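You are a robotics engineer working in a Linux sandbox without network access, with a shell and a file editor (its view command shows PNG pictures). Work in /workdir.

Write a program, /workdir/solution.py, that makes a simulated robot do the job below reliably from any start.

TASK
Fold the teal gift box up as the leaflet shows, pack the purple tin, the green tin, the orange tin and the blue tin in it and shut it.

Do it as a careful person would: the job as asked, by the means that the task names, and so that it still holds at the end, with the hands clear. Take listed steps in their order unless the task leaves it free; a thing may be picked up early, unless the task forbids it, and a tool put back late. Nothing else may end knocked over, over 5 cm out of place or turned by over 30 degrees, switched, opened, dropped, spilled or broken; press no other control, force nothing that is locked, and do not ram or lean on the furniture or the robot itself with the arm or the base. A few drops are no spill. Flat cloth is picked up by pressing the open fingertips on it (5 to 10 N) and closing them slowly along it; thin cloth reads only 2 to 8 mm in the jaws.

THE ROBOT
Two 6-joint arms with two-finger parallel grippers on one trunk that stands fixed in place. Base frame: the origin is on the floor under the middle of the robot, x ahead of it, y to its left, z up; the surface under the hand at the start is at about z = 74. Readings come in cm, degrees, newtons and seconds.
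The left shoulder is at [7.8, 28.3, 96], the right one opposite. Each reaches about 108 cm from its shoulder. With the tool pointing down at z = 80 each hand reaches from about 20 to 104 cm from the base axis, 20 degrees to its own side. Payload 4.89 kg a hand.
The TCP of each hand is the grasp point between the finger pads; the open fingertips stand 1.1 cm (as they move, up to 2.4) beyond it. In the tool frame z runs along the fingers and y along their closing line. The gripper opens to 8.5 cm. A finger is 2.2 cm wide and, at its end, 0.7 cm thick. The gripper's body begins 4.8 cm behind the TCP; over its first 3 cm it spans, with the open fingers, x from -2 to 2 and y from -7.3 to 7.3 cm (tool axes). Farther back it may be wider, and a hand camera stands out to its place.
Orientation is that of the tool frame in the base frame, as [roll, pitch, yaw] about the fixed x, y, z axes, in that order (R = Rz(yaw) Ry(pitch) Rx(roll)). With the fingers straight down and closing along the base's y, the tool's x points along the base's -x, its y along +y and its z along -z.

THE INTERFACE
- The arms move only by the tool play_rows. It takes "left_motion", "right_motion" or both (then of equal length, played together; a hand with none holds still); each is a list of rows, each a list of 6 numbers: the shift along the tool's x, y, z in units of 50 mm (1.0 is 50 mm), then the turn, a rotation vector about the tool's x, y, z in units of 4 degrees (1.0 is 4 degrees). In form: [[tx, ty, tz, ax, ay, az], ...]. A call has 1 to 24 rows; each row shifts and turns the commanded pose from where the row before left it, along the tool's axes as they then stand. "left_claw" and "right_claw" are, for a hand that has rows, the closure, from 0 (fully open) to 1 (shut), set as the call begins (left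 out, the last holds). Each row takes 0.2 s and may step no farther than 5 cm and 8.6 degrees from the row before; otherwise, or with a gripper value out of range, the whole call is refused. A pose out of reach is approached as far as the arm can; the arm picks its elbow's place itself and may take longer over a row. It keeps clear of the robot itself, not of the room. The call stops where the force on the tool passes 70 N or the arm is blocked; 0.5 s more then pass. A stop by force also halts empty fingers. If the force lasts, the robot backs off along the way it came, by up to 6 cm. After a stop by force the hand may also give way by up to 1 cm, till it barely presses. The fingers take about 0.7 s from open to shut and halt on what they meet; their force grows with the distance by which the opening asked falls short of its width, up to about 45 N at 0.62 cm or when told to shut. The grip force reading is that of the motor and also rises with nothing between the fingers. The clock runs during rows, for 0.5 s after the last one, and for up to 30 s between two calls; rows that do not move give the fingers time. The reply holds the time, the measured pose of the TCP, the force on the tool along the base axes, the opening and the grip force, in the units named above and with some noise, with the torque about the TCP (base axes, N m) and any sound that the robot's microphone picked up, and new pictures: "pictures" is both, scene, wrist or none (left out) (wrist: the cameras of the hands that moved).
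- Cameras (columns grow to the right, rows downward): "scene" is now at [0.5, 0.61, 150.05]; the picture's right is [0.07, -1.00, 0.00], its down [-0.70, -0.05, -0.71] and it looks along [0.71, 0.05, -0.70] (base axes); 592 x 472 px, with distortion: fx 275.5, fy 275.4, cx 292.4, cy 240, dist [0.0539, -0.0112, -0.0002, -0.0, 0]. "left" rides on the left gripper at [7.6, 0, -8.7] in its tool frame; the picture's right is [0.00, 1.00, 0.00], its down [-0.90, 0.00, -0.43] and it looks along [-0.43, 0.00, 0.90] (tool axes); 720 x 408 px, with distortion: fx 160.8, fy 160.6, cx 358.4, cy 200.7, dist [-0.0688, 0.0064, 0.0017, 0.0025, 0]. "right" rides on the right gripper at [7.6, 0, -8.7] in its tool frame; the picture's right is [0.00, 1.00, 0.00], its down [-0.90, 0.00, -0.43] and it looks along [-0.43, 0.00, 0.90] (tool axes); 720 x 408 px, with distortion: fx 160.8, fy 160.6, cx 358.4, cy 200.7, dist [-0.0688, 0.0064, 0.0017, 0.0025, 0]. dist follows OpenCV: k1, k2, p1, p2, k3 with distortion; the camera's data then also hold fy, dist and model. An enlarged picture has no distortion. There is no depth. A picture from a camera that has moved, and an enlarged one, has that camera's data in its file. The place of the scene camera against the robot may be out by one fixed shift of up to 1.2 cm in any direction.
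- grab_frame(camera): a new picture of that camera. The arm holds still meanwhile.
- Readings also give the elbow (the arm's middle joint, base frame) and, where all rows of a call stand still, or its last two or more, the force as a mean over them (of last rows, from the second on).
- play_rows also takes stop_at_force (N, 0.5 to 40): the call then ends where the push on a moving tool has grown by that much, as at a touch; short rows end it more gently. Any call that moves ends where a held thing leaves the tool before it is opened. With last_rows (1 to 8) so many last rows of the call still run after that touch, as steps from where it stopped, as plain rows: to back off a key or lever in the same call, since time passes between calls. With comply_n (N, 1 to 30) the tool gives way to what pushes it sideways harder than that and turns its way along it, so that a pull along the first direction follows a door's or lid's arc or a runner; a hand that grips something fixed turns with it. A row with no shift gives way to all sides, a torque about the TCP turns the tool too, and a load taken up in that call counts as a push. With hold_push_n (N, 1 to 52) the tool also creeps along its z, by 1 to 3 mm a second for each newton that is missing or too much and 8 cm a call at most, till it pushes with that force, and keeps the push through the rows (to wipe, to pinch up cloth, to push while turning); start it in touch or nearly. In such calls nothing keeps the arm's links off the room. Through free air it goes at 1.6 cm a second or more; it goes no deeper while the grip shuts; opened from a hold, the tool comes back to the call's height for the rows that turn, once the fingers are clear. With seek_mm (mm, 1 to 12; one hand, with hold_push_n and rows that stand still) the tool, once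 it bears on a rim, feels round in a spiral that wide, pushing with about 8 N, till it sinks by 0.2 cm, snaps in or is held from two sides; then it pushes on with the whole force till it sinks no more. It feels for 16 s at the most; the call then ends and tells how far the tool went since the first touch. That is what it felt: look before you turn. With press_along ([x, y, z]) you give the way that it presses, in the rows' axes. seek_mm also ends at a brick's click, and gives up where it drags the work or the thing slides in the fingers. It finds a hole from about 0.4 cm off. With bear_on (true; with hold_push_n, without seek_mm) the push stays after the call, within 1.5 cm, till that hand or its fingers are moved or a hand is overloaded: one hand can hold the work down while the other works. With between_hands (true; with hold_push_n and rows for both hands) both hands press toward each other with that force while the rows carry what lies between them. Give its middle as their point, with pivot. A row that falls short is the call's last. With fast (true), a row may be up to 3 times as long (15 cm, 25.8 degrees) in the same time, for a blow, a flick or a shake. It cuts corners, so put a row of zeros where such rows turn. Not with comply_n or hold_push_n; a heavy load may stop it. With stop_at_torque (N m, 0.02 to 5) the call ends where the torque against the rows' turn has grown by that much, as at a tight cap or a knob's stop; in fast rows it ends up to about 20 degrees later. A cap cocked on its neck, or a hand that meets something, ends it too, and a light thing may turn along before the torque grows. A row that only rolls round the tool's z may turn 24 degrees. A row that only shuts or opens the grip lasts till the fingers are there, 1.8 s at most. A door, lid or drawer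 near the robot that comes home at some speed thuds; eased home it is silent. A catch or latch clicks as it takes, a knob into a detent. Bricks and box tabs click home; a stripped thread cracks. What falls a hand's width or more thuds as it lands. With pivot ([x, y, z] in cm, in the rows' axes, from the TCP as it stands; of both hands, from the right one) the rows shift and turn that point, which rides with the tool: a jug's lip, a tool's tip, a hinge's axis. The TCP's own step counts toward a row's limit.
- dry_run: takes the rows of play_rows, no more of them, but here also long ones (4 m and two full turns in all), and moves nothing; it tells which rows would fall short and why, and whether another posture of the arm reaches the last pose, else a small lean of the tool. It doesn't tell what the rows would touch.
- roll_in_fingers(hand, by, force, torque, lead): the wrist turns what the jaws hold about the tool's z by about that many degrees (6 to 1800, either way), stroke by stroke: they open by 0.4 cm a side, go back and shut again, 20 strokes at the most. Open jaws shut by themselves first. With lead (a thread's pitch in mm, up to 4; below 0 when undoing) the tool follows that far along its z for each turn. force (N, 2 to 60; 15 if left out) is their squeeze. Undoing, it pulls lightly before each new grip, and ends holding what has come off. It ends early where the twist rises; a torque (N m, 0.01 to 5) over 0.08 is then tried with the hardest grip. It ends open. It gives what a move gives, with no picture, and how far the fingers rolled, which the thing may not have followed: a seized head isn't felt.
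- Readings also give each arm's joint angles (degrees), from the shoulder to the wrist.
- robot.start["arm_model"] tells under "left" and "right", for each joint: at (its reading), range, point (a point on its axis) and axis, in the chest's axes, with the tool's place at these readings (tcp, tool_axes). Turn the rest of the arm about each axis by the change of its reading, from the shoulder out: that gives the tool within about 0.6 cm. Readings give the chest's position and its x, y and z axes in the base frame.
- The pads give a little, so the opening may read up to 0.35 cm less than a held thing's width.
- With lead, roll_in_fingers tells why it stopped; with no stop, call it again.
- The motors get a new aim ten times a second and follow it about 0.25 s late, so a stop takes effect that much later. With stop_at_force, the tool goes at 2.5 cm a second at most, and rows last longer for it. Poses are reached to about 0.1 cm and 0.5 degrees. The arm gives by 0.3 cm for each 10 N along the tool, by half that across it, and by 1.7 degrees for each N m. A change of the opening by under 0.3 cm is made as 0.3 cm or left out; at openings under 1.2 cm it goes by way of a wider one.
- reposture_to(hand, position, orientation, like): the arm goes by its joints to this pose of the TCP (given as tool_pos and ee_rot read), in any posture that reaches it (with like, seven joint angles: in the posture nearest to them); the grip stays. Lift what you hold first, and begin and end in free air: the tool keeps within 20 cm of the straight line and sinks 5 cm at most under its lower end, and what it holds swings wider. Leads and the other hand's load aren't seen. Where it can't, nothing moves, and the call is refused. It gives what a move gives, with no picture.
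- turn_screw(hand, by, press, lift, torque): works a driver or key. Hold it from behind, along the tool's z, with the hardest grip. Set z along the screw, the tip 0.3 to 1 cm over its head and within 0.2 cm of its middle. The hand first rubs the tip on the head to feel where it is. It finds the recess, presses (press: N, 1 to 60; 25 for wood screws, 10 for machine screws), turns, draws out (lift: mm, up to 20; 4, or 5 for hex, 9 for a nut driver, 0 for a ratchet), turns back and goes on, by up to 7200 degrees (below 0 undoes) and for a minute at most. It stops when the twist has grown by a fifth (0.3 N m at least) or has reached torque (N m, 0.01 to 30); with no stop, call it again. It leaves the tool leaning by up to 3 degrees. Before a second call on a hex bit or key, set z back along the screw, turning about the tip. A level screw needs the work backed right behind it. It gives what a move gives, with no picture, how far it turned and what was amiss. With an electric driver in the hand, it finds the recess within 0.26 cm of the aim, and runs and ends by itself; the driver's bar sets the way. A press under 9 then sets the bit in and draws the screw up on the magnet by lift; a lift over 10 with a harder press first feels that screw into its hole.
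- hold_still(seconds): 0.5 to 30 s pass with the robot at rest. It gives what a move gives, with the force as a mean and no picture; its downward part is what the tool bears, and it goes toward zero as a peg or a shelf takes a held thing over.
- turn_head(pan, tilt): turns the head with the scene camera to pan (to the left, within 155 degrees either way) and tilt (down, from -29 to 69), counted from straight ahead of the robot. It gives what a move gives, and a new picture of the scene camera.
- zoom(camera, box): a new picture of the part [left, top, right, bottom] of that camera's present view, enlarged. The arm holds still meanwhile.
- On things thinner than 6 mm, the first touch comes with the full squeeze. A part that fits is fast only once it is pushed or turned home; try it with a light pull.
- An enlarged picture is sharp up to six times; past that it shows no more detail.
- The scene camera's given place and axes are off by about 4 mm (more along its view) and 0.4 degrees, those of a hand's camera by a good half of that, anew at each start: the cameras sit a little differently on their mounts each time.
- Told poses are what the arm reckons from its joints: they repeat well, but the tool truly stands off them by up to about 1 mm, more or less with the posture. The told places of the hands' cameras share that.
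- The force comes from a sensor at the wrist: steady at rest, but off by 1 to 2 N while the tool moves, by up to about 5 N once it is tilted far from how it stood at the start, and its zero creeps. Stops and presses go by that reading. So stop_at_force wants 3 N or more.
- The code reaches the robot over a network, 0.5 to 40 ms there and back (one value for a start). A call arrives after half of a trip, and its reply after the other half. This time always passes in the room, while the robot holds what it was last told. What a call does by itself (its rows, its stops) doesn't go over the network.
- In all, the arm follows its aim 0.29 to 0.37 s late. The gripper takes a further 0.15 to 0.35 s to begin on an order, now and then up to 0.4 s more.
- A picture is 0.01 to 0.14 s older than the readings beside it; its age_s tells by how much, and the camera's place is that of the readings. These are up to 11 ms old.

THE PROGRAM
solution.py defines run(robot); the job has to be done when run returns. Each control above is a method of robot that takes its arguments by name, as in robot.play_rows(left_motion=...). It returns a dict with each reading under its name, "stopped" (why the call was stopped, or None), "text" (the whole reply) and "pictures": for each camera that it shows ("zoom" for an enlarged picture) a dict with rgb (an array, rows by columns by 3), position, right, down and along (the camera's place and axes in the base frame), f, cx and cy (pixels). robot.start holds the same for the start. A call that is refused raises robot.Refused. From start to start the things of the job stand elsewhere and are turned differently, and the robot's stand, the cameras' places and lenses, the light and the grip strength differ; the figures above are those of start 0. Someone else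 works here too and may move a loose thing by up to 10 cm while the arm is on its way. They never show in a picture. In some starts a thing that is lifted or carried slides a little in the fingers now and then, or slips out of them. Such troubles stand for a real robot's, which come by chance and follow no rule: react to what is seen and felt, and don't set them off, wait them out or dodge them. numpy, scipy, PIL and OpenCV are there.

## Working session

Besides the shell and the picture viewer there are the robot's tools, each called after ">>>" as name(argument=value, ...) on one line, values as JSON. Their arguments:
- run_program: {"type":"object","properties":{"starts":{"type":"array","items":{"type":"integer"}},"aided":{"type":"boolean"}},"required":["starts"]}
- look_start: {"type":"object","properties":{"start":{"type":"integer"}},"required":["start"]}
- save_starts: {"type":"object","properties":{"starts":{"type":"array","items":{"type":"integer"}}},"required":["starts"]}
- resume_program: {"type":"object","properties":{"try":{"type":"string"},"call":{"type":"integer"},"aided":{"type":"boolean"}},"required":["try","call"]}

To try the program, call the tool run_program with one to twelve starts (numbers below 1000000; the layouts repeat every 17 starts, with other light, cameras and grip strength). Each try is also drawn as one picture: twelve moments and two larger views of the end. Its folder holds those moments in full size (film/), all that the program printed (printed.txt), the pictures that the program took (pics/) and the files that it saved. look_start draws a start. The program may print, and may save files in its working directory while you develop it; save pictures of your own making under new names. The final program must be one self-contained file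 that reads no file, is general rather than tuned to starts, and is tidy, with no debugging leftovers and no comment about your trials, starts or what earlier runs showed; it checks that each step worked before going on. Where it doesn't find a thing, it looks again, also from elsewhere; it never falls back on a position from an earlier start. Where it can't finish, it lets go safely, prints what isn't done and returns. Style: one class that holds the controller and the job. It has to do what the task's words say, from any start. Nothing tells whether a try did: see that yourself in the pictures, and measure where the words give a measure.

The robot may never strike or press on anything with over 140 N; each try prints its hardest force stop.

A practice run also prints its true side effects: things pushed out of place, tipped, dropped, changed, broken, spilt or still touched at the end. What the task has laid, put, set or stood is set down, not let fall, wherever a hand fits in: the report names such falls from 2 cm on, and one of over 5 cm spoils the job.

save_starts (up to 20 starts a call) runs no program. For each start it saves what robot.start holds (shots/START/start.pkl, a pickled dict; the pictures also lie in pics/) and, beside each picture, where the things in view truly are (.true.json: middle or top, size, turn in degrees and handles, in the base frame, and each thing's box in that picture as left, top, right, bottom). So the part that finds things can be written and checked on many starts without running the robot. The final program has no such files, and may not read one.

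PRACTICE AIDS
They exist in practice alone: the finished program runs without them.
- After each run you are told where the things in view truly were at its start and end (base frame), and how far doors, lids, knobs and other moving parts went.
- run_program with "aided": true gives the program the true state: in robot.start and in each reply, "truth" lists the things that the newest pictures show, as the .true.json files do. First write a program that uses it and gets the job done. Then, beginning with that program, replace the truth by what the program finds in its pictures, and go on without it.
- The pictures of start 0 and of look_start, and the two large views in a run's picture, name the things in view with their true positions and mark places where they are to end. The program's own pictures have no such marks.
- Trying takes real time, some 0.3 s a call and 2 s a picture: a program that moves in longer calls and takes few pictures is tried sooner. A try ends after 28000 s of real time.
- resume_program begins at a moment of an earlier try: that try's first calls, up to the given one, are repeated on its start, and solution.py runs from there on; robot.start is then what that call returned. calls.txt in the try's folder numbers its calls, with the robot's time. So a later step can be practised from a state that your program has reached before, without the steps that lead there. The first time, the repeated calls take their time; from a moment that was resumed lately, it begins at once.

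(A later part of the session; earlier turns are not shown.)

View /workdir/runs/048_start3/film.png

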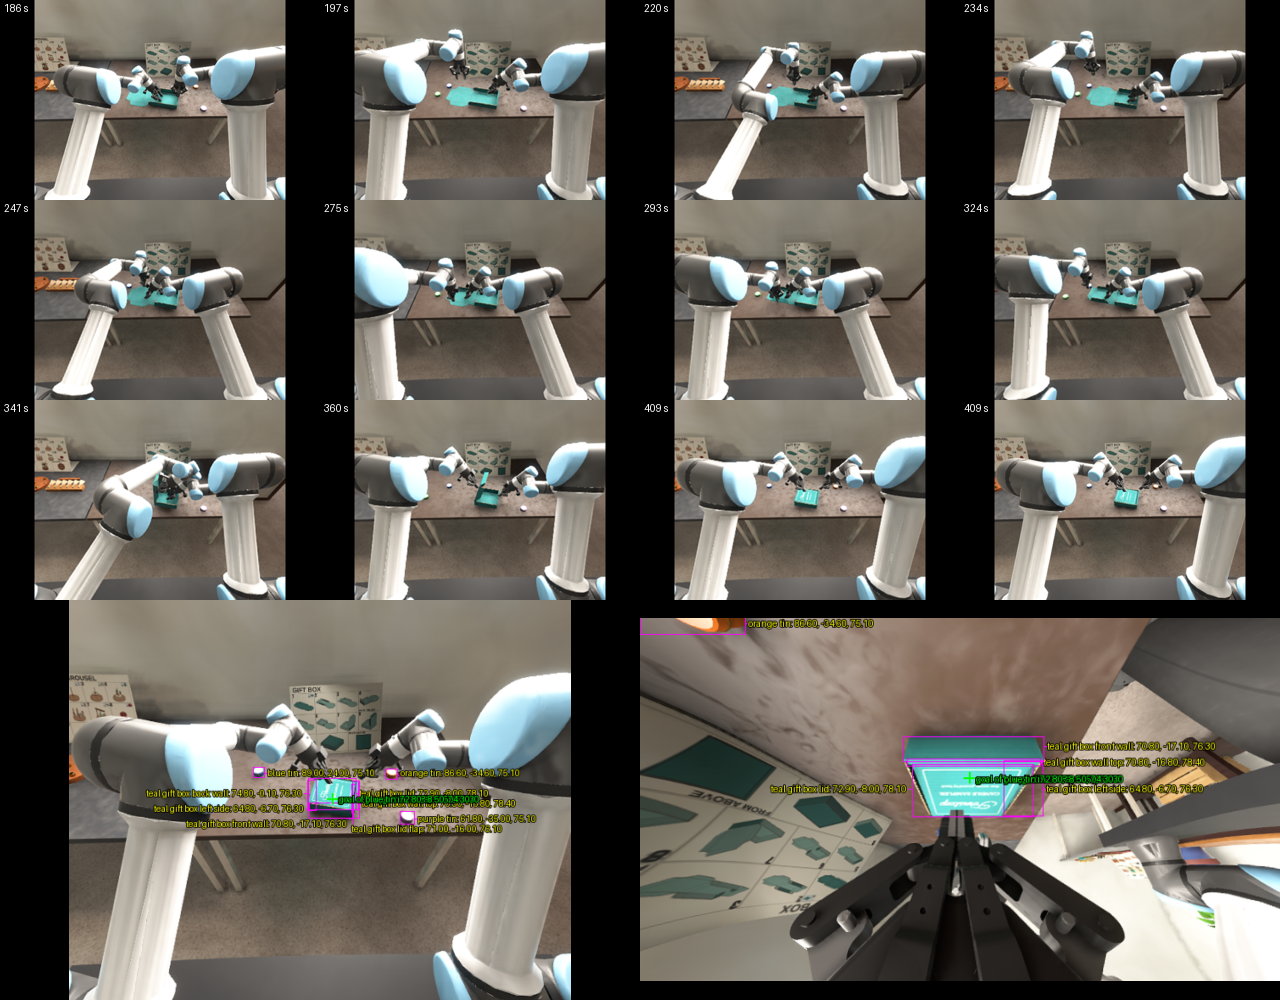

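View /workdir/pics/tops.png

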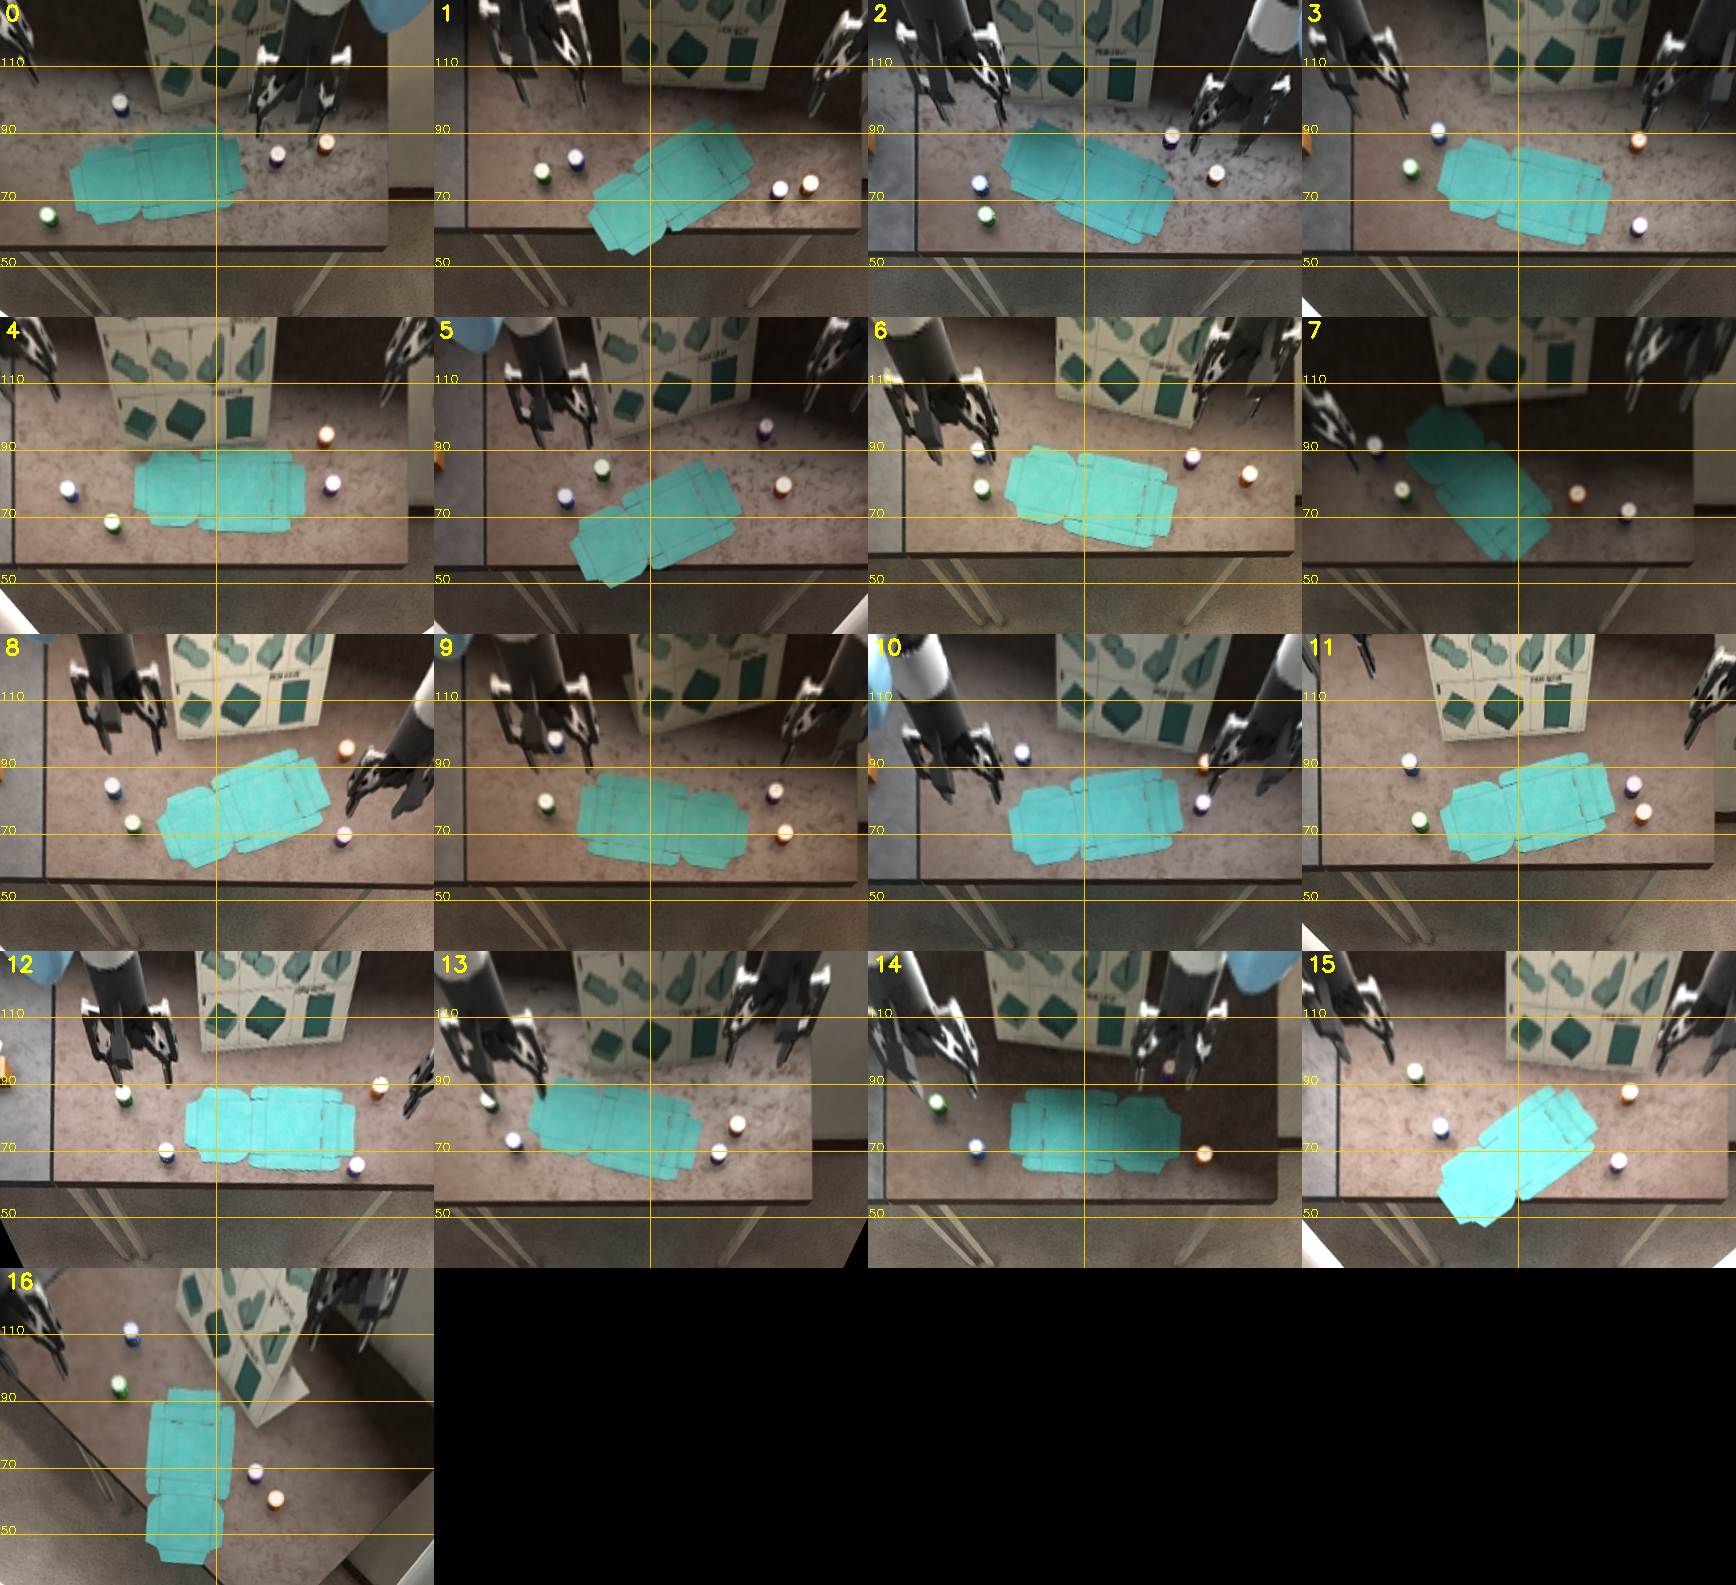

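```bash
cd /workdir; ls shots/0 shots/0/pics; python3 -c "
import pickle,json,glob
for i in range(17):
    s=pickle.load(open(f'shots/{i}/start.pkl','rb'))
    T={}
    for f in glob.glob(f'shots/{i}/pics/*.true.json'):
        j=json.load(open(f)); j=j if isinstance(j,list) else j.get('things',j)
        for t in j: T[t['name']]=t
    b=T.get('teal gift box')
    print(i,b['centre'],b['yaw'],[(k[0],T[k]['centre'][:2]) for k in T if k.endswith('tin')],s['head pan, tilt'] if 'head pan, tilt' in s else '', [k for k in T if 'box' not in k and 'tin' not in k])
print(s.keys()); print({k:v for k,v in s['pictures']['scene'].items() if k!='rgb'})
"
```

```text
shots/0:
pics
start.pkl

shots/0/pics:
000_left.json
000_left.png
000_left.true.json
000_right.json
000_right.png
000_right.true.json
000_scene.json
000_scene.png
000_scene.true.json
0 [76.9, 8.8, 74.1] 9.0 [('p', [80.6, -19.3]), ('g', [62.9, 47.6]), ('o', [84.1, -33.5]), ('b', [95.4, 26.5])] [3.8, 44.5] []
1 [76.1, -11.7, 74.1] 32.0 [('p', [70.3, -37.5]), ('g', [75.3, 31.8]), ('o', [71.9, -46.3]), ('b', [79.3, 22.1])] [0.9, 46.1] []
2 [74.0, -7.3, 74.1] -22.0 [('p', [88.2, -24.9]), ('g', [65.0, 29.0]), ('o', [77.4, -37.9]), ('b', [74.0, 30.8])] [0.3, 36.3] []
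3 [71.8, -8.5, 74.1] -13.0 [('p', [61.8, -35.0]), ('g', [78.5, 32.1]), ('o', [86.6, -34.6]), ('b', [89.0, 24.0])] [-1.4, 47.4] []
4 [77.3, -8.7, 74.1] -1.0 [('p', [77.5, -34.3]), ('g', [66.2, 30.1]), ('o', [91.8, -32.4]), ('b', [75.7, 42.9])] [0.0, 43.9] []
5 [70.0, -7.3, 74.1] 25.0 [('p', [94.2, -32.9]), ('g', [82.4, 14.9]), ('o', [77.0, -38.0]), ('b', [74.1, 25.6])] [-4.4, 44.6] []
6 [75.9, -8.5, 74.1] -12.0 [('p', [87.0, -31.4]), ('g', [78.2, 30.9]), ('o', [81.7, -48.0]), ('b', [89.3, 31.8])] [2.5, 34.8] []
7 [73.6, 7.1, 74.1] -48.0 [('p', [68.8, -32.4]), ('g', [74.9, 33.3]), ('o', [73.7, -17.5]), ('b', [87.8, 41.2])] [-1.0, 47.4] []
8 [79.2, -15.4, 74.1] 22.0 [('p', [68.2, -38.1]), ('g', [70.5, 23.7]), ('o', [93.5, -38.6]), ('b', [81.1, 29.7])] [2.8, 36.3] []
9 [73.8, 3.3, 74.1] 172.0 [('p', [80.6, -37.0]), ('g', [77.3, 30.3]), ('o', [68.4, -39.8]), ('b', [95.5, 27.4])] [-2.0, 43.0] []
10 [74.5, -9.8, 74.1] 9.0 [('p', [76.1, -33.7]), ('g', [87.7, 28.7]), ('o', [87.8, -34.6]), ('b', [90.6, 18.8])] [-4.2, 39.7] []
11 [78.5, -9.0, 74.1] 14.0 [('p', [81.8, -32.9]), ('g', [71.9, 29.7]), ('o', [73.7, -35.7]), ('b', [88.8, 32.5])] [-4.2, 47.5] []
12 [76.9, -22.6, 74.1] -2.0 [('p', [64.6, -40.5]), ('g', [85.1, 28.3]), ('o', [88.0, -47.3]), ('b', [68.3, 15.5])] [-14.4, 39.9] []
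13 [75.9, 4.2, 74.1] -13.0 [('p', [68.2, -19.3]), ('g', [84.0, 48.2]), ('o', [76.5, -24.8]), ('b', [71.9, 40.9])] [16.5, 38.0] []
14 [75.7, 4.3, 74.1] 177.0 [('p', [92.6, -24.8]), ('g', [82.5, 43.5]), ('o', [67.3, -34.9]), ('b', [69.4, 31.8])] [-4.7, 35.5] []
15 [71.6, -4.7, 74.1] 37.0 [('p', [64.9, -29.1]), ('g', [91.0, 31.1]), ('o', [85.3, -32.2]), ('b', [74.8, 23.5])] [-3.5, 45.9] []
16 [72.5, 7.2, 74.1] 86.0 [('p', [65.1, -11.7]), ('g', [89.9, 27.4]), ('o', [57.3, -17.6]), ('b', [104.9, 23.8])] [2.5, 44.7] []
dict_keys(['stopped', 'text', 'clock', 'left_tool_pos', 'left_ee_rot', 'left_ft_force', 'left_torque', 'left_width', 'left_finger_force', 'left_joint angles', 'left_elbow', 'right_tool_pos', 'right_ee_rot', 'right_ft_force', 'right_torque', 'right_width', 'right_finger_force', 'right_joint angles', 'right_elbow', 'chest position', 'chest axes', 'head pan, tilt', 'pictures', 'arm_model'])
{'position': array([  0.49,   0.41, 150.02]), 'right': array([ 0.0438, -0.999 ,  0.    ]), 'down': array([-0.7023, -0.0308, -0.7112]), 'along': array([ 0.7105,  0.0312, -0.703 ]), 'f': 248.2, 'cx': 292.4, 'cy': 240.0, 'fy': 248.1, 'dist': array([ 0.0539, -0.0112, -0.0002, -0.    ,  0.    ]), 'model': 'radial', 'age_s': 0.041}
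```

```bash
cd /workdir; cat dev/e1.py dev/e2.py dev/e3.py dev/e4.py; ls runs; grep -l -i "drag" runs/*/printed.txt; for f in $(grep -l -i "drag" runs/*/printed.txt); do echo $f; cut -c1-250 $f | head -30; done
```

```text
def run(robot):
    b=Base(robot); b.boxframe()
    R=b.B@frame([0,0,-1],[0,1,0]); R=R@rot([0,1,0],10)
    b.park('right')
    for y in (-8,7,22):
        o=b.W(-2,y,22)
        h='left' if y>0 else 'right'
        if h=='left': b.park('right')
        else: b.park('left')
        r=b.go(h,o-R@[7.6,0,-8.7],R,hold=2,claw=0); b.say('look',h)
        for x in (-9,0,9): b.aim(h,b.W(x,y,0),110)
    # touch the table with shut fingers, see how the commanded pose carries over
    h='left'
    b.go(h,b.W(-5,45,12),DOWN,claw=1)
    b.go(h,b.W(-5,45,3.5),hold=3); b.say('above',h)
    r=b.by(h,[0,0,-3],step=0.2,stop_at_force=4); b.say('touch',h); print(r['text'])
    for i in range(4):
        b.by(h,[0,0,-.1],hold=3); b.say('press',h)
    for i in range(3):
        b.by(h,[0,0,0],hold=3); b.say('stay',h)
    for i in range(7):
        b.by(h,[0,0,.1],hold=3); b.say('up',h)
    for c in (0,0.25,0.5,0.75):
        b.go(h,b.W(-5,45,3.0),hold=5,claw=c); r=b.by(h,[0,0,-3],step=0.2,stop_at_force=4); b.say('touch',h)
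    for ax,a in (([0,1,0],30),([0,1,0],-30),([1,0,0],30),([1,0,0],45),([0,1,0],-45)):
        b.go(h,b.W(-5,45,3.2),rot(ax,a)@DOWN,hold=5,claw=1);b.say('tilt',h); r=b.by(h,[0,0,-3],step=0.2,stop_at_force=4); b.say(f'touch {ax} {a}',h); b.by(h,[0,0,2])
    b.go(h,[68,8,92],DOWN,claw=0)
    Rr=frame([0,1,0],x=[0,0,1])@rot([0,1,0],25.5)
    o=np.array([68,-20,96.]); b.go('right',o-Rr@[7.6,0,-8.7],Rr); b.say('side')
    for RR in (DOWN,rot(UP,90)@DOWN):
      for c in (0,1):
        b.go('left',[68,8,92],RR,claw=c,hold=4); b.say('view','left')
        b.aim('right',[68,8,99],110); b.aim('right',[68,8,94],50)
def run(robot):
    b=Base(robot); b.boxframe(); W,D=b.W,b.D
    RL=rot(D(1,0,0),-35)@frame([0,0,-1],x=D(0,1,0))
    b.go('left',tip(W(1,2,6),RL,6.4),RL,claw=.25)
    b.go('left',tip(W(1,2,1.5),RL,6.4)); b.by('left',[0,0,-2],step=.2,stop_at_force=4)
    bear(b,'left',35)
    L=4.35
    def trial(face,claw,lean,press,N,amax):
        b.boxframe()
        w=8.53*(1-claw)
        RR=rot(D(0,1,0),-lean)@(frame([0,0,-1],x=D(0,-1,0)) if face!='side' else frame([0,0,-1],x=D(-1,0,0)))
        def off(R,w):
            o=R[:,2]*tiplen(w)
            if face=='side': return o-R[:,0]*1.1
            sg=np.sign(R[:,1]@D(1,0,0))
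            return o+sg*R[:,1]*(-w/2 if face=='in' else w/2+.7)
        def pad():
            p,R=b.pose('right'); return b.B.T@(p+off(R,b.r['right_width'])-b.C)
        b.go('right',W(-13.0,-3.5,3)-off(RR,w),RR,claw=claw,hold=2)
        b.go('right',W(-13.0,-3.5,.5)-off(RR,w),hold=2); F0=np.array(b.r['right_mean force'])
        b.by('right',[0,0,-.5-press+max(0,.7*np.sin(np.radians(lean)))],step=.3,hold=2); z0=pad()[2]; f0=b.force('right')[2]
        b.by('right',D(.6,0,0))
        for i in range(12):
            b.by('right',D(.2,0,0),hold=2)
            F=b.force('right')-F0
            if F@D(-1,0,0)>N+.3*F[2]: break
        p0=b.cmd['right'][0].copy()+[0,0,press]
        out=f"{face} w{w:.1f} lean{lean} press{press}({f0:.0f}N z{z0:.2f}) N{N} n{i} Fz{F[2]:.0f} pad{pad()}:"
        for a in (0,5,10,15,20,25,30,35,40,45):
            if a>amax: break
            r=np.radians(a)
            b.go('right',p0+D(L*(1-np.cos(r)),0,L*np.sin(r)),hold=2,step=.5)
            q=np.radians(b.truth['left side']['now']); F=-b.B.T@(np.array(b.r['right_mean force'])-F0)
            out+=f" [{np.degrees(q):.0f} T{F[0]*np.sin(q)+F[2]*np.cos(q):.1f} N{F[0]*np.cos(q)-F[2]*np.sin(q):.0f} s{pad()[2]-L*np.sin(q):.2f}]"
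            if a>5 and np.degrees(q)<a/3: break
        b.by('right',D(-2.5,0,0),hold=2); print(out,'rest',b.truth['left side']['now'])
        return b.truth['left side']['now']
    for v in (('out',1,0,.1,15,20),('out',1,-3,.1,15,20),('in',.4,4,.3,12,20),('in',.4,4,.3,16,20),('side',1,-3,.1,15,20),('in',.4,4,.3,16,45),('out',1,0,.1,20,45),('side',1,0,.1,24,45)):
        if trial(*v)>8: break
def run(robot):
    b=Base(robot); b.boxframe(); W,D=b.W,b.D
    b.by('right',[0,0,5]); b.by('left',[0,0,3],measured=True)
    RL=rot(D(1,0,0),-35)@frame([0,0,-1],x=D(0,1,0))
    b.go('left',tip(W(3.5,3,1.5),RL,6.4),RL); b.by('left',[0,0,-2],step=.2,stop_at_force=4); bear(b,'left',35)
    b.boxframe()
    RR=frame([0,0,-1],x=D(-1,0,0)); L=4.35
    def at(a):
        r=np.radians(a)
        if a<=90: return tip(W(-8.1-L*np.cos(r)-.135*np.sin(r)-1.1,-3,max(.3,L*np.sin(r)-1.1)),RR)
        return tip(W(-8.1-3.3*np.cos(r)-.135*np.sin(r)-1.1,-3,.135+3.3*np.sin(r)-.135*np.cos(r)),RR)
    b.go('right',tip(W(-14.5,-3,8),RR),RR,claw=1); b.go('right',tip(W(-14.5,-3,.7),RR),hold=2); F0=np.array(b.r['right_mean force'])
    def rep(tag):
        q=np.radians(b.truth['left side']['now']); F=-b.B.T@(np.array(b.r['right_mean force'])-F0)
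        print(f"{tag} a={np.degrees(q):.1f} T{F[0]*np.sin(q)+F[2]*np.cos(q):.1f} F={F}",b.truth['teal gift box']['centre'])
    for top,wait in ((124,0),(124,10),(124,10),(124,20),(124,30),(124,60),(124,120)):
        a0=b.truth['left side']['now']
        A=np.linspace(a0-5,top,8)
        b.path({'right':[(at(a),RR) for a in A]},hold=2); rep(f'to {top}')
        while wait>0: b.take(robot.hold_still(seconds=min(wait,30))); wait-=30; rep(' waited')
        b.path({'right':[(at(a),RR) for a in np.linspace(top,max(top-75,20),8)]},hold=2); rep('    off'); print(b.r['clock'],b.angles())
    for i in range(4): b.take(robot.hold_still(seconds=30)); rep('later')
def run(robot):
    b=Base(robot); b.boxframe(); W,D=b.W,b.D
    R=frame([0,0,-1],x=D(-1,0,0))
    b.park('left')
    for depth in (.15,.4):
        b.boxframe();R=frame([0,0,-1],x=D(-1,0,0))
        b.go('right',tip(W(0,4,3),R,8.53),R,claw=0); b.go('right',tip(W(0,4,.27-depth),R,8.53),step=.8,hold=2); b.rep('press','right')
        b.by('right',D(3,0,0),step=.5); b.rep('drag','right')
        b.go('right',b.cmd['right'][0],rot(UP,12)@R,turn=3); b.rep('turn','right')
        b.by('right',[0,0,3])
    b.boxframe()
    RL=rot(D(1,0,0),-15)@frame([0,0,-1],x=D(-1,0,0)); RR=rot(D(1,0,0),15)@frame([0,0,-1],x=D(-1,0,0))
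    def P(zz): return {'left':[(tip(W(0,22,zz),RL),RL)],'right':[(tip(W(0,-4,zz),RR),RR)]}
    b.path(P(6),claw={'left':1,'right':1}); b.path(P(1.2)); b.path(P(.45-.25),step=.5,hold=2); b.rep('two','left'); b.rep('two','right')
    pts={'left':[],'right':[]}
    C0=b.C.copy();B0=b.B.copy()
    for i in range(1,11):
        b.C=C0+np.array([-4,5,0])*i/10; b.B=rot(UP,2*i)@B0
        for h,v in P(.2).items(): pts[h]+=v
    b.path(pts); b.rep('moved','left'); b.rep('moved','right'); print('want',b.C,np.degrees(np.arctan2(b.B[1,0],b.B[0,0])))
    b.path(P(8))
002_start0
003_start11
004_start4
005_start3
006_start3
007_start3
008_start3
009_start3
010_start3
011_start3
012_start3
013_start3
014_start3
015_start3
016_start2
017_start3
018_start3
019_start3
020_start3
021_start3
022_start3
023_start3
024_start3
025_start3
026_start3
027_start3
028_start3
029_start3
030_start3
031_start3
032_start3
033_start3
034_start3
035_start3
036_start3
037_start3
038_start3
039_start3
040_start3
041_start3
042_start3
043_start3
044_start3
045_start3
046_start3
047_start3
048_start3
runs/016_start2/printed.txt
runs/016_start2/printed.txt
press t=7 r tip=[-0.05  4.04  0.25] F=[-0.83 -0.48  3.33] w=8.57 oF=[-0.17  0.15  0.20] |  [74.0, -7.3, 74.1] -22.0 0
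drag t=9 r tip=[2.95 3.96 0.26] F=[-2.10  0.12  5.40] w=8.53 oF=[-0.30  0.20  0.70] |  [75.9, -8.0, 74.1] -23.0 0
turn t=10 r tip=[3.02 3.99 0.30] F=[ 0.91 -1.46  5.30] w=8.57 oF=[-0.15  0.37  0.50] |  [75.9, -8.0, 74.1] -23.0 0
press t=14 r tip=[-0.04  4.00  0.25] F=[-1.73 -1.79  7.27] w=8.57 oF=[0.46 0.20 0.50] |  [75.9, -8.0, 74.1] -23.0 0
drag t=16 r tip=[2.87 4.00 0.19] F=[-4.04 -0.20  8.50] w=8.68 oF=[0.08 0.58 0.20] |  [78.1, -9.0, 74.1] -23.0 0
turn t=18 r tip=[3.08 3.99 0.21] F=[0.24 0.21 6.70] w=8.64 oF=[0.46 0.20 0.20] |  [78.1, -9.0, 74.1] -23.0 0
  stopped: stopped in row 1 (right hand): the held thing left the tool; the commanded pose is now the measured one
two t=25 l tip=[-0.02 21.91  0.31] F=[-0.37 -0.03  4.12] w=0.0 oF=[-1.30 -0.01  3.00] |  [78.1, -9.0, 74.1] -23.0 0
two t=25 r tip=[-0.01 -3.99  0.40] F=[-1.17  0.18  2.65] w=0.0 oF=[-0.04  0.09  4.50] |  [78.1, -9.0, 74.1] -23.0 0
moved t=28 l tip=[-0.01 21.91  0.31] F=[ 2.63 -0.56  5.20] w=0.0 oF=[ 0.73 -2.47  4.90] |  [75.5, -5.1, 74.1] -14.0 0
moved t=28 r tip=[-0.04 -4.10  0.37] F=[ 0.73 -2.47  4.90] w=0.0 oF=[ 2.63 -0.56  5.20] |  [75.5, -5.1, 74.1] -14.0 0
want [74.10 -4.00 74.00] -3.0000000000000044
```

```bash
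cd /workdir; python3 -c "
import pickle,numpy as np
np.set_printoptions(precision=2,suppress=True)
for i in (0,5):
    s=pickle.load(open(f'shots/{i}/start.pkl','rb'))
    for h in('left','right'):
        print(h,s['arm_model'][h])
    print(s['chest position'])
print(s['text'])
"; cat runs/048_start3/calls.txt | tail -5; cat runs/048_start3/pics/272_zoom.json
```

```text
left {'at': [-7.57, 10.49, 0.0, 92.7, 103.17, 90.07, -7.47], 'range': [[-170.0, 170.0], [-95.0, 112.0], [0.0, 0.0], [2.0, 164.0], [-66.0, 273.0], [-170.0, 170.0], [-175.0, 175.0]], 'point': [[6.0, 42.0, 0.0], [7.82, 28.32, 0.0], [7.82, 28.32, 0.0], [13.76, 42.33, 41.79], [51.6, 47.35, 32.84], [53.27, 34.76, 32.84], [63.18, 36.09, 22.84]], 'axis': [[0.0, 0.0, -1.0], [-0.1317, 0.9913, 0.0], [0.0, 0.0, 0.0], [-0.1317, 0.9913, 0.0], [0.1317, -0.9913, 0.0], [0.9913, 0.1317, -0.0004], [0.0006, -0.0011, 1.0]], 'slides': [False, False, False, False, False, False, False], 'tcp': [63.17, 36.11, 8.63], 'tool_axes': [[-1.0, -0.0017, 0.0006], [-0.0017, 1.0, 0.0011], [-0.0006, 0.0011, -1.0]]}
right {'at': [16.53, 8.77, 0.0, 95.85, 104.65, 90.01, 16.56], 'range': [[-170.0, 170.0], [-95.0, 112.0], [0.0, 0.0], [2.0, 164.0], [-66.0, 273.0], [-170.0, 170.0], [-175.0, 175.0]], 'point': [[6.0, -42.0, 0.0], [2.07, -28.77, 0.0], [2.07, -28.77, 0.0], [12.02, -39.48, 42.0], [48.38, -28.69, 32.1], [44.76, -16.52, 32.1], [54.35, -13.67, 22.11]], 'axis': [[0.0, 0.0, 1.0], [-0.2846, 0.9587, 0.0], [0.0, 0.0, 0.0], [-0.2846, 0.9587, 0.0], [0.2846, -0.9587, 0.0], [-0.9587, -0.2846, -0.0004], [0.0004, -0.0001, -1.0]], 'slides': [False, False, False, False, False, False, False], 'tcp': [54.36, -13.67, 7.9], 'tool_axes': [[-1.0, 0.0004, -0.0004], [0.0004, 1.0, -0.0001], [0.0004, -0.0001, -1.0]]}
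[0.01, 0.0, 96.0]
left {'at': [10.99, 17.29, 0.0, 92.13, 109.45, 89.99, 11.19], 'range': [[-170.0, 170.0], [-95.0, 112.0], [0.0, 0.0], [2.0, 164.0], [-66.0, 273.0], [-170.0, 170.0], [-175.0, 175.0]], 'point': [[6.0, 42.0, 0.0], [3.37, 28.45, 0.0], [3.37, 28.45, 0.0], [18.27, 38.9, 40.58], [54.56, 31.86, 27.54], [52.14, 19.39, 27.54], [61.96, 17.48, 17.55]], 'axis': [[0.0, 0.0, -1.0], [0.1906, 0.9817, 0.0], [0.0, 0.0, 0.0], [0.1906, 0.9817, 0.0], [-0.1906, -0.9817, 0.0], [0.9817, -0.1906, 0.0004], [-0.0004, 0.0002, 1.0]], 'slides': [False, False, False, False, False, False, False], 'tcp': [61.97, 17.48, 3.34], 'tool_axes': [[-1.0, -0.0035, -0.0004], [-0.0035, 1.0, -0.0002], [0.0004, -0.0002, -1.0]]}
right {'at': [-6.44, 20.67, 0.0, 87.29, 108.02, 90.17, -6.47], 'range': [[-170.0, 170.0], [-95.0, 112.0], [0.0, 0.0], [2.0, 164.0], [-66.0, 273.0], [-170.0, 170.0], [-175.0, 175.0]], 'point': [[6.0, -42.0, 0.0], [7.55, -28.29, 0.0], [7.55, -28.29, 0.0], [20.98, -42.99, 39.77], [58.04, -47.17, 27.68], [59.46, -34.55, 27.68], [69.41, -35.7, 17.69]], 'axis': [[0.0, 0.0, 1.0], [0.1121, 0.9937, 0.0], [0.0, 0.0, 0.0], [0.1121, 0.9937, 0.0], [-0.1121, -0.9937, 0.0], [-0.9937, 0.1121, -0.0011], [0.0008, -0.003, -1.0]], 'slides': [False, False, False, False, False, False, False], 'tcp': [69.42, -35.74, 3.49], 'tool_axes': [[-1.0, -0.0005, -0.0008], [-0.0005, 1.0, -0.003], [0.0008, -0.003, -1.0]]}
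[0.0, -0.0, 95.99]
clock: 0.0
left_tool_pos: [61.94, 17.49, 99.36]
left_ee_rot: [-180.0, 0.0, -179.8]
left_ft_force: [0.0, 0.0, 0.0]
left_torque: [0.0, 0.0, 0.0]
left_width: 8.52
left_finger_force: 0.0
left_joint angles: [11.0, 17.3, 0.0, 92.1, 109.5, 90.0, 11.2]
left_elbow: [18.29, 38.9, 136.6]
right_tool_pos: [69.43, -35.74, 99.51]
right_ee_rot: [-179.8, 0.0, -179.9]
right_ft_force: [0.0, 0.0, 0.0]
right_torque: [0.0, 0.0, 0.0]
right_width: 8.52
right_finger_force: 0.1
right_joint angles: [-6.4, 20.7, 0.0, 87.3, 108.0, 90.2, -6.5]
right_elbow: [21.0, -43.0, 135.82]
chest position: [0.0, -0.0, 95.99]
chest axes: [[1.0, 0.0004, 0.0], [-0.0004, 1.0, 0.0], [0.0, 0.0, 1.0]]
head pan, tilt: [-4.4, 44.6]
219 388.1 s zoom
220 398.6 s hold_still
221 398.7 s zoom
222 409.2 s hold_still
223 409.2 s zoom
{"position": [0.22, -0.22, 149.59], "right": [-0.0251, -0.9997, 0.0], "down": [-0.7363, 0.0185, -0.6764], "along": [0.6762, -0.017, -0.7366], "f": 2555.8, "cx": 54.1, "cy": 398.7, "age_s": 0.065}
```

```bash
cd /workdir; ls runs/034_start3; for n in 032 033 034 035 036 037 038; do echo "=== $n"; [ -f runs/${n}_start3/solution.py ] && sed -n '/^def run/,$p' runs/${n}_start3/solution.py; cut -c1-200 runs/${n}_start3/printed.txt; done
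```

```text
calls.txt
film
film.png
pics
printed.txt
solution.py
=== 032
def run(robot):
    b=Fold(robot); b.boxframe()
    b.hold('left',0,4.5,35,w=4.5,n=40)
    b.side(-1); b.side(1)
    b.ear('right',1,-1); b.ear('right',-1,-1)
    b.front(); b.show(); b.roll()
  crack (N8 Z10 u-0.13 z-0.01) (N14 Z7 u-0.41 z-0.01) (N19 Z8 u-0.62 z-0.01) -> N13.4 Z3.6 left back ear=1 left side=41
  cracked 16.1
  top: 135.4 [-4.20 -0.17  5.24]
  firm 144 138.1 [-6.53 -0.53  6.60] -7.2
  firm 148 141.1 [-7.15 -0.95  8.41] -13.8
  held 141.5 [-6.11 -0.48  7.54]
  rest: 84.0 left back ear=-1 left side=84 [72.4, -8.5, 74.1] -12.0 0 39.2
  crack (N3 Z4 u-0.11 z-0.01) (N14 Z6 u-0.28 z-0.01) (N19 Z7 u-0.41 z-0.03) -> N11.5 Z3.9 left back ear=-1 left side=84 right side=46
  cracked 18.9
  top: 134.0 [4.30 1.25 2.65]
  firm 144 135.8 [4.99 0.51 5.00] -2.5
  firm 148 137.7 [4.80 0.28 7.29] -6.4
  firm 152 140.4 [6.61 0.65 8.05] -12.2
  firm 156 142.1 [ 4.61 -0.45 10.85] -16.5
  held 143.5 [ 3.85 -0.47 10.41]
  rest: 85.3 left back ear=-1 right back ear=-8 left side=84 right side=85 right front ear=-8 [72.2, -8.5, 74.1] -13.0 0 74.3
  ear top: 145.4 [-0.10 -0.70  0.60] 78.9
  rest: wall top=1 front wall=1 left back ear=-1 right back ear=-8 left side=84 right side=78 right front ear=83 [72.0, -7.9, 74.1] -15.0 0 88.2
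  ear top: 24.1 [-16.93 -48.51  16.58] 115.8
  rest: left front ear=10 inner wall=1 left back ear=-1 back wall=1 right back ear=-8 left side=84 right side=78 right front ear=83 [74.3, -7.5, 74.1] -5.0 0 100.6
  crack (N6 Z8 u-0.11 z-0.02) (N17 Z6 u-0.27 z-0.03) -> N10.0 Z4.8 left front ear=12 inner wall=43 wall top=12 left back ear=-1 right back ear=-8 left side=71 right side=78 right front ear=83
  cracked 0 -0 17 | 71 78 10 83
  in [ -4.11 -21.44   8.37] -0 1 29 | 71 78 10 83
   (30, 40, 2.3) [-1.01 -4.06 -0.52] 12 12 55 | 43 78 25 83 [74.2, -7.5, 74.1] -5.0 0
   (60, 28, 2.2) [-0.47 -5.16  2.94] 43 12 57 | 28 78 58 83 [74.2, -7.5, 74.1] -5.0 0
   (88, 15, 1.8) [-0.58 -1.88  1.24] 74 8 46 | 28 78 87 85 [74.2, -7.5, 74.1] -5.0 0
   (90, 70, 1.3) [-1.06 -1.05  4.62] 94 12 56 | 34 78 119 107 [74.2, -7.5, 74.1] -5.0 0
  w0 y-6.0 z6.0 0.0 28.8 [-0.10 -1.11  2.40] 94 11 56 | 35 78 120 108 [74.2, -7.5, 74.1] -5.0 0 []
  w1.7 y-5.764 z6.1 1.71 0.8 [1.55 0.64 4.00] 94 10 54 | 48 77 117 111 [74.2, -7.5, 74.1] -5.0 0 []
  w3.4 y-5.628 z6.1 3.45 0.7 [0.31 1.03 3.60] 95 10 54 | 52 77 116 113 [74.2, -7.5, 74.1] -5.0 0 []
  w5.0 y-5.5 z6.1 5.08 1.6 [1.80 1.26 5.10] 94 10 55 | 53 76 115 110 [74.2, -7.5, 74.1] -5.0 0 []
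  w5.0 y-5.4 z5.5 5.16 4.4 [0.76 2.78 9.70] 94 11 59 | 54 77 119 108 [74.2, -7.5, 74.1] -5.0 0 []
  w5.0 y-6.0 z5.2 5.19 5.4 [ 0.16  3.93 10.60] 89 12 67 | 55 77 117 90 [74.2, -7.5, 74.1] -5.0 0 []
  w5.0 y-6.7 z4.8 5.28 9.1 [-2.89  6.67 17.40] 82 12 73 | 57 77 114 87 [74.2, -7.5, 74.1] -5.0 0 []
  w4.3 y-6.6 z3.9 4.73 14.6 [-4.05 11.89 27.90] 87 12 75 | 60 77 124 89 [74.2, -7.5, 74.1] -5.0 0 []
  w3.3 y-6.9 z3.0 3.89 20.2 [-7.02 20.57 39.90] 90 12 77 | 63 77 132 91 [74.1, -7.6, 74.1] -5.0 0 []
  w2.3 y-7.2 z2.2 3.25 33.5 [-11.05  20.72  50.90] 91 11 79 | 66 77 137 93 [74.1, -7.6, 74.1] -5.0 0 []
  w1.5 y-7.5 z1.8 3.13 29.2 [-12.59  15.36  57.90] 92 14 77 | 68 77 141 95 [74.1, -7.6, 74.1] -5.0 0 []
3.04 [-11.74  20.43  57.52] 92 14 79 | 71 78 145 96 oints allow a turn about the tool's z of: [160.0, -190.0]
chest position: [-0.22, 0.06, 96.0]
chest axes: [[1.0, 0.0, 0.0024], [0.0, 1.0, -0.0008], [-0.0024, 0.0008, 1.0]]
head pan, tilt: [-1.4, 47.4]
3.04 [-13.07  18.35  63.63] 92 13 81 | 73 78 147 96 , tilt: [-1.4, 47.4]
  stopped: stopped in row 3 (right hand): the force on the tool passed its limit at 71 N (the readings are from after the stop); the commanded pose is now the measured one
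2.41 [-11.56  18.03  66.96] 92 12 81 | 74 78 146 98 , tilt: [-1.4, 47.4]
stops so far: 1, the hardest at 71 N
stopped in row 3 (right hand): the force on the tool passed its limit at 71 N (the readings are from after the stop); the commanded pose is now the measured one
0.0 [-1.25 -4.74 18.82] 98 18 63 | 74 77 128 138 , tilt: [-1.4, 47.4]
stops so far: 1, the hardest at 71 N
0.0 [-1.71 -1.88 24.22] 98 18 62 | 74 76 128 137 , tilt: [-1.4, 47.4]
stops so far: 1, the hardest at 71 N
3.65 [ 2.69 -1.96  5.64] 95 12 60 | 68 75 115 111 , tilt: [-1.4, 47.4]
stops so far: 1, the hardest at 71 N
=== 033
def run(robot):
    b=Fold2(robot); b.boxframe()
    b.ear('right',1,-1,top=140); b.ear('right',-1,-1,top=140)
    b.front(); b.show(b.W(0,-5,2),30)
  ear 30 24.3 [ 0.53  0.42 -0.25] 85.3
  ear 70 64.8 [0.35 0.05 0.36] 86.0
  ear 140 133.7 [-0.16 -0.49  0.04] 84.4
  rest: right side=83 left back ear=-1 left side=84 right back ear=-8 right front ear=76 [72.2, -8.5, 74.1] -13.0 0 89.2
  ear 30 26.9 [-1.80 -0.05 -0.29] 84.0
  ear 70 65.2 [-1.03 -0.05  0.14] 84.5
  ear 140 130.8 [-0.42 -0.45  0.76] 82.9
  rest: right side=83 left back ear=-1 left side=82 right back ear=-8 right front ear=76 left front ear=74 [72.2, -8.5, 74.1] -13.0 0 104.2
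  crack (N5 Z6 u-0.13 z-0.02) (N17 Z9 u-0.31 z-0.01) -> N10.1 Z5.6 right side=83 left back ear=-1 left side=82 right back ear=-8 right front ear=76 wall top=22 inner wall=29 left front ear=74
  cracked 1 6 10 | 82 83 74 76
  in [ -2.09 -19.63   7.67] -0 11 19 | 82 83 74 76
   (30, 40, 2.3) [ 1.06 -3.83  0.61] 14 30 33 | 82 83 74 76 [72.3, -8.4, 74.1] -13.0 0
   (60, 28, 2.2) [-0.49 -3.05  1.66] 44 32 31 | 80 81 76 78 [72.3, -8.4, 74.1] -13.0 0
   (88, 15, 1.8) [ 0.18 -1.93  0.84] 74 25 23 | 78 79 85 86 [72.3, -8.4, 74.1] -13.0 0
   (90, 70, 1.3) [-0.12 -2.17  3.86] 92 34 30 | 78 79 98 99 [72.3, -8.4, 74.1] -13.0 0
=== 034
def run(robot):
    b=Fold2(robot); b.boxframe()
    b.press()
now t=127 r tip=[-0.03 -6.63  6.26] F=[ 0.97 -1.84  3.93] w=0.0 oF=[-1.33  3.08 38.90] | inner wall=30 wall top=34 front wall=92 right front ear=99 left front ear=98 left back ear=-1 left side=78 righ
  y-6.8 z5.6 [0.65 1.40 7.15] 88 38 32 | 78 79 94 93 []
  y-7.0 z5.0 [-0.20  3.12  9.42] 84 43 47 | 79 79 88 88 []
  y-7.1 z4.5 [-1.76  4.89 15.38] 84 43 52 | 80 80 88 88 []
  y-7.1 z4.0 [-4.40  3.25 25.54] 84 44 52 | 80 80 88 88 []
  y-7.1 z3.5 [-6.57  1.78 33.98] 81 66 35 | 84 84 88 88 []
  y-7.1 z3.0 [-7.02 -0.87 37.54] 78 93 14 | 90 90 89 89 []
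now t=135 r tip=[ 0.05 -8.09  4.55] F=[-7.02 -0.87 37.54] w=0.0 oF=[ 1.26  2.55 39.30] | inner wall=14 wall top=93 front wall=78 right front ear=89 left front ear=89 left back ear=-1 left side=90 righ
=== 035
def run(robot):
    b=Fold2(robot); b.boxframe()
    b.roll2()
78 93 14 | 90 90 89 89
  w0 y-7.0 z5.1 0.0 28.2 [ 4.02  1.24 14.80] 88 97 31 | 90 90 89 89 []
  w1.7 y-6.796 z5.1 2.03 3.5 [ 6.06  0.89 10.80] 86 92 30 | 90 90 89 89 []
  w3.4 y-6.592 z5.1 3.77 4.4 [2.26 5.76 8.40] 83 82 41 | 90 90 89 89 []
  w5.0 y-6.4 z5.1 4.99 1.1 [0.72 0.88 4.80] 83 81 43 | 90 90 89 89 []
  w5.0 y-6.4 z4.8 5.05 3.0 [1.41 4.12 5.10] 84 81 47 | 90 90 89 89 []
  w5.0 y-6.5 z4.4 5.13 5.5 [ 0.16  3.73 11.10] 84 79 54 | 90 90 89 89 []
  w4.3 y-6.5 z3.7 4.35 1.2 [0.97 2.89 6.30] 88 95 53 | 90 90 90 90 []
  w3.3 y-6.9 z2.9 3.36 3.4 [0.35 4.70 6.70] 88 97 61 | 90 90 90 90 []
  w2.3 y-7.2 z2.2 2.49 7.6 [-0.68 12.26 13.50] 88 96 62 | 90 90 90 90 []
  w1.5 y-7.5 z1.8 2.2 20.8 [-1.51  9.20 21.00] 88 96 62 | 90 90 90 90 []
2.2 [-2.10 12.46 18.69] 88 95 64 | 90 90 90 90 []
2.15 [-4.36 10.11 26.38] 88 94 66 | 90 90 90 90 []
2.12 [-6.19  9.03 33.12] 88 92 67 | 90 90 90 90 []
2.12 [-7.97  8.06 39.58] 88 92 69 | 90 90 90 90 []
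3.48 [-2.08  3.71 14.88] 88 91 69 | 90 90 90 90 []
=== 036
def run(robot):
    b=Fold2(robot); b.boxframe()
    b.roll3()
  w4.0 y-5.6 z2.2 4.09 3.6 [ 1.00  8.13 -4.30] 85 76 63 | 90 90 89 90 []
  w4.0 y-5.3 z0.9 4.0 1.3 [-0.11  2.01  1.67] 86 78 63 | 89 89 89 90 []
  w2.6 y-6.35 z0.9 2.75 4.0 [0.17 5.78 0.70] 87 74 82 | 88 88 89 90 []
  stopped: stopped in row 4 (right hand): the held thing left the tool; the commanded pose is now the measured one
  w2.0 y-6.949999999999999 z0.99 2.03 1.0 [-0.13  4.56 -0.82] 88 79 88 | 88 88 90 90 []
  stopped: stopped in row 5 (right hand): the held thing left the tool; the commanded pose is now the measured one
  w1.5 y-7.449999999999999 z1.065 1.51 1.2 [ 1.03  4.11 -3.04] 89 73 98 | 88 88 90 90 []
  w1.0 y-7.949999999999999 z1.1400000000000001 1.28 8.1 [ 1.98  7.10 -0.46] 89 70 104 | 88 88 90 90 []
  w0.5 y-8.049999999999999 z1.215 0.93 14.2 [ 1.38 -1.43  0.25] 90 72 109 | 88 88 90 90 []
  w0 y-8.049999999999999 z1.29 0.93 14.0 [ 1.58 -6.96 -0.37] 90 72 108 | 88 88 90 90 []
0.93 [-0.16 -8.46  0.78] 90 72 108 | 88 88 90 90 []
0.93 [-1.97 -9.50  7.17] 90 72 108 | 88 88 90 90 []
4.23 [0.82 0.54 0.34] 90 75 104 | 88 88 90 90 []
=== 037
def run(robot):
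    b=Fold2(robot); b.boxframe()
    b.home()
4.2 [-2.47 -1.13 10.61] 90 81 98 | 89 89 90 nan ', tilt: [-1.4, 47.4]\nheard: click, click' clock: 180.0
3.6 [-5.34 -0.56 22.41] 91 85 94 | 89 89 91 nan ', tilt: [-1.4, 47.4]' clock: 181.4
3.0 [-8.01 -2.26 33.13] 91 90 90 | 89 89 91 nan ', tilt: [-1.4, 47.4]' clock: 182.9
2.5 [-10.60  -3.93  43.98] 91 92 87 | 89 89 91 nan ', tilt: [-1.4, 47.4]' clock: 184.2
5.5 [ 0.45 -0.30 -0.05] 89 92 87 | 90 90 90 nan ', tilt: [-1.4, 47.4]' clock: 186.4
=== 038
def run(robot):
    b=Fold2(robot); b.boxframe()
    b.unhold('left'); b.go('left',b.W(0,20,20),DOWN)
    b.hold('right',0,-1,-35,w=4.5,n=25,high=10)
    b.ear('left',-1,1,top=150); b.ear('left',1,1,top=150)
    b.go('left',b.W(10,30,15),DOWN)
    b.unhold('right'); b.hold('right',0,17.5,-30,w=4.5,n=40)
    b.wing(1); b.wing(-1); b.lidflap(); b.show(b.W(0,15,2),55)
  stopped: stopped in row 3 (left hand): the held thing left the tool; the commanded pose is now the measured one
  ear 30 25.4 [-1.25  0.41 -0.09] 89.5
  ear 70 65.9 [-0.38  1.36  0.10] 89.5
  ear 150 145.2 [0.18 3.51 0.80] 89.5
  rest: left back ear=83 left side=90 right side=90 right back ear=-8 inner wall=87 wall top=92 front wall=89 left front ear=90 [72.3, -8.5, 74.1] -13.0 0 217.4
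  short: ['left hand out of reach, approached as far as the arm can: row 4 (row 4: joint 3 at its end (1 is at the shoulder); short by 2.6 cm and 3.0 degrees)']
  short: ['left hand out of reach, approached as far as the arm can: row 1 (row 1: joint 3 at its end (1 is at the shoulder); short by 1.6 cm and 1.0 degrees)']
  short: ['left hand out of reach, approached as far as the arm can: row 1 (row 1: joint 3 at its end (1 is at the shoulder); short by 1.8 cm and 1.0 degrees)']
  ear 30 -7.9 [-0.24  0.15 -0.50] 89.5
  ear 70 35.9 [-7.76 16.30 41.16] 91.9
  ear 150 142.1 [-0.16 -0.30 -2.02] 91.8
  rest: left back ear=83 left side=90 right side=92 right back ear=81 inner wall=87 wall top=92 front wall=89 left front ear=90 [72.4, -8.6, 74.1] -14.0 0 231.6
  stopped: stopped in row 3 (right hand): the held thing left the tool; the commanded pose is now the measured one
  crack (N3 Z4 u-0.29 z0.02) (N17 Z3 u-0.53 z0.01) (N21 Z5 u-0.65 z0.01) -> N10.8 Z3.1 left back ear=83 left side=89 right side=92 right back ear=81 inner wall=87 wall top=92 front wall=89 left front 
  cracked 21.3
  top: 162.0 [ 2.99 -1.25  3.85]
  firm 174 165.8 [ 2.80 -0.95  3.70] 165.8
  firm 178 169.2 [ 0.37 -1.52  4.37] 169.2
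  held 170.0 [ 0.36 -1.48  4.01]
  rest: 101.8 left back ear=83 left side=89 right side=92 right back ear=81 inner wall=87 wall top=92 front wall=89 left front ear=90 right lid wing=102 [72.5, -8.5, 74.2] -13.0 0 271.8
  crack (N3 Z4 u-0.11 z0.00) (N16 Z11 u-0.39 z0.01) (N17 Z8 u-0.57 z0.00) (N18 Z6 u-0.77 z0.01) (N20 Z8 u-0.83 z0.00) -> N14.2 Z3.7 left back ear=83 left side=89 right side=92 right back ear=81 inner 
  cracked 17.5
  top: 157.6 [-0.37 -1.28  5.89]
  firm 174 162.9 [-0.00 -1.32  5.47] 162.9
  firm 178 166.6 [-0.04 -1.47  5.43] 166.6
  held 167.3 [ 0.17 -1.39  5.03]
  rest: 100.1 left back ear=83 left side=89 right side=92 right back ear=81 inner wall=87 wall top=92 front wall=89 left front ear=90 left lid wing=100 right lid wing=102 [72.7, -8.6, 74.2] -14.0 0 30
  crack (N10 Z2 u0.00 z0.03) (N21 Z6 u-0.15 z0.02) -> N12.0 Z6.9 left back ear=83 left side=89 right side=92 right back ear=81 inner wall=87 wall top=92 front wall=89 left front ear=90 left lid wing=1
  cracked 21.4
  top: 161.8 [0.23 0.88 3.69]
  firm 174 166.2 [ 0.49 -0.51  3.95] 166.2
  firm 178 170.2 [-0.34 -0.81  3.63] 170.2
  held 170.8 [-0.17 -0.78  3.29]
  rest: 102.3 left back ear=83 left side=89 right side=92 right back ear=81 inner wall=87 wall top=92 front wall=89 left front ear=90 left lid wing=100 right lid wing=102 lid flap=102 [72.8, -8.7, 74.
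```

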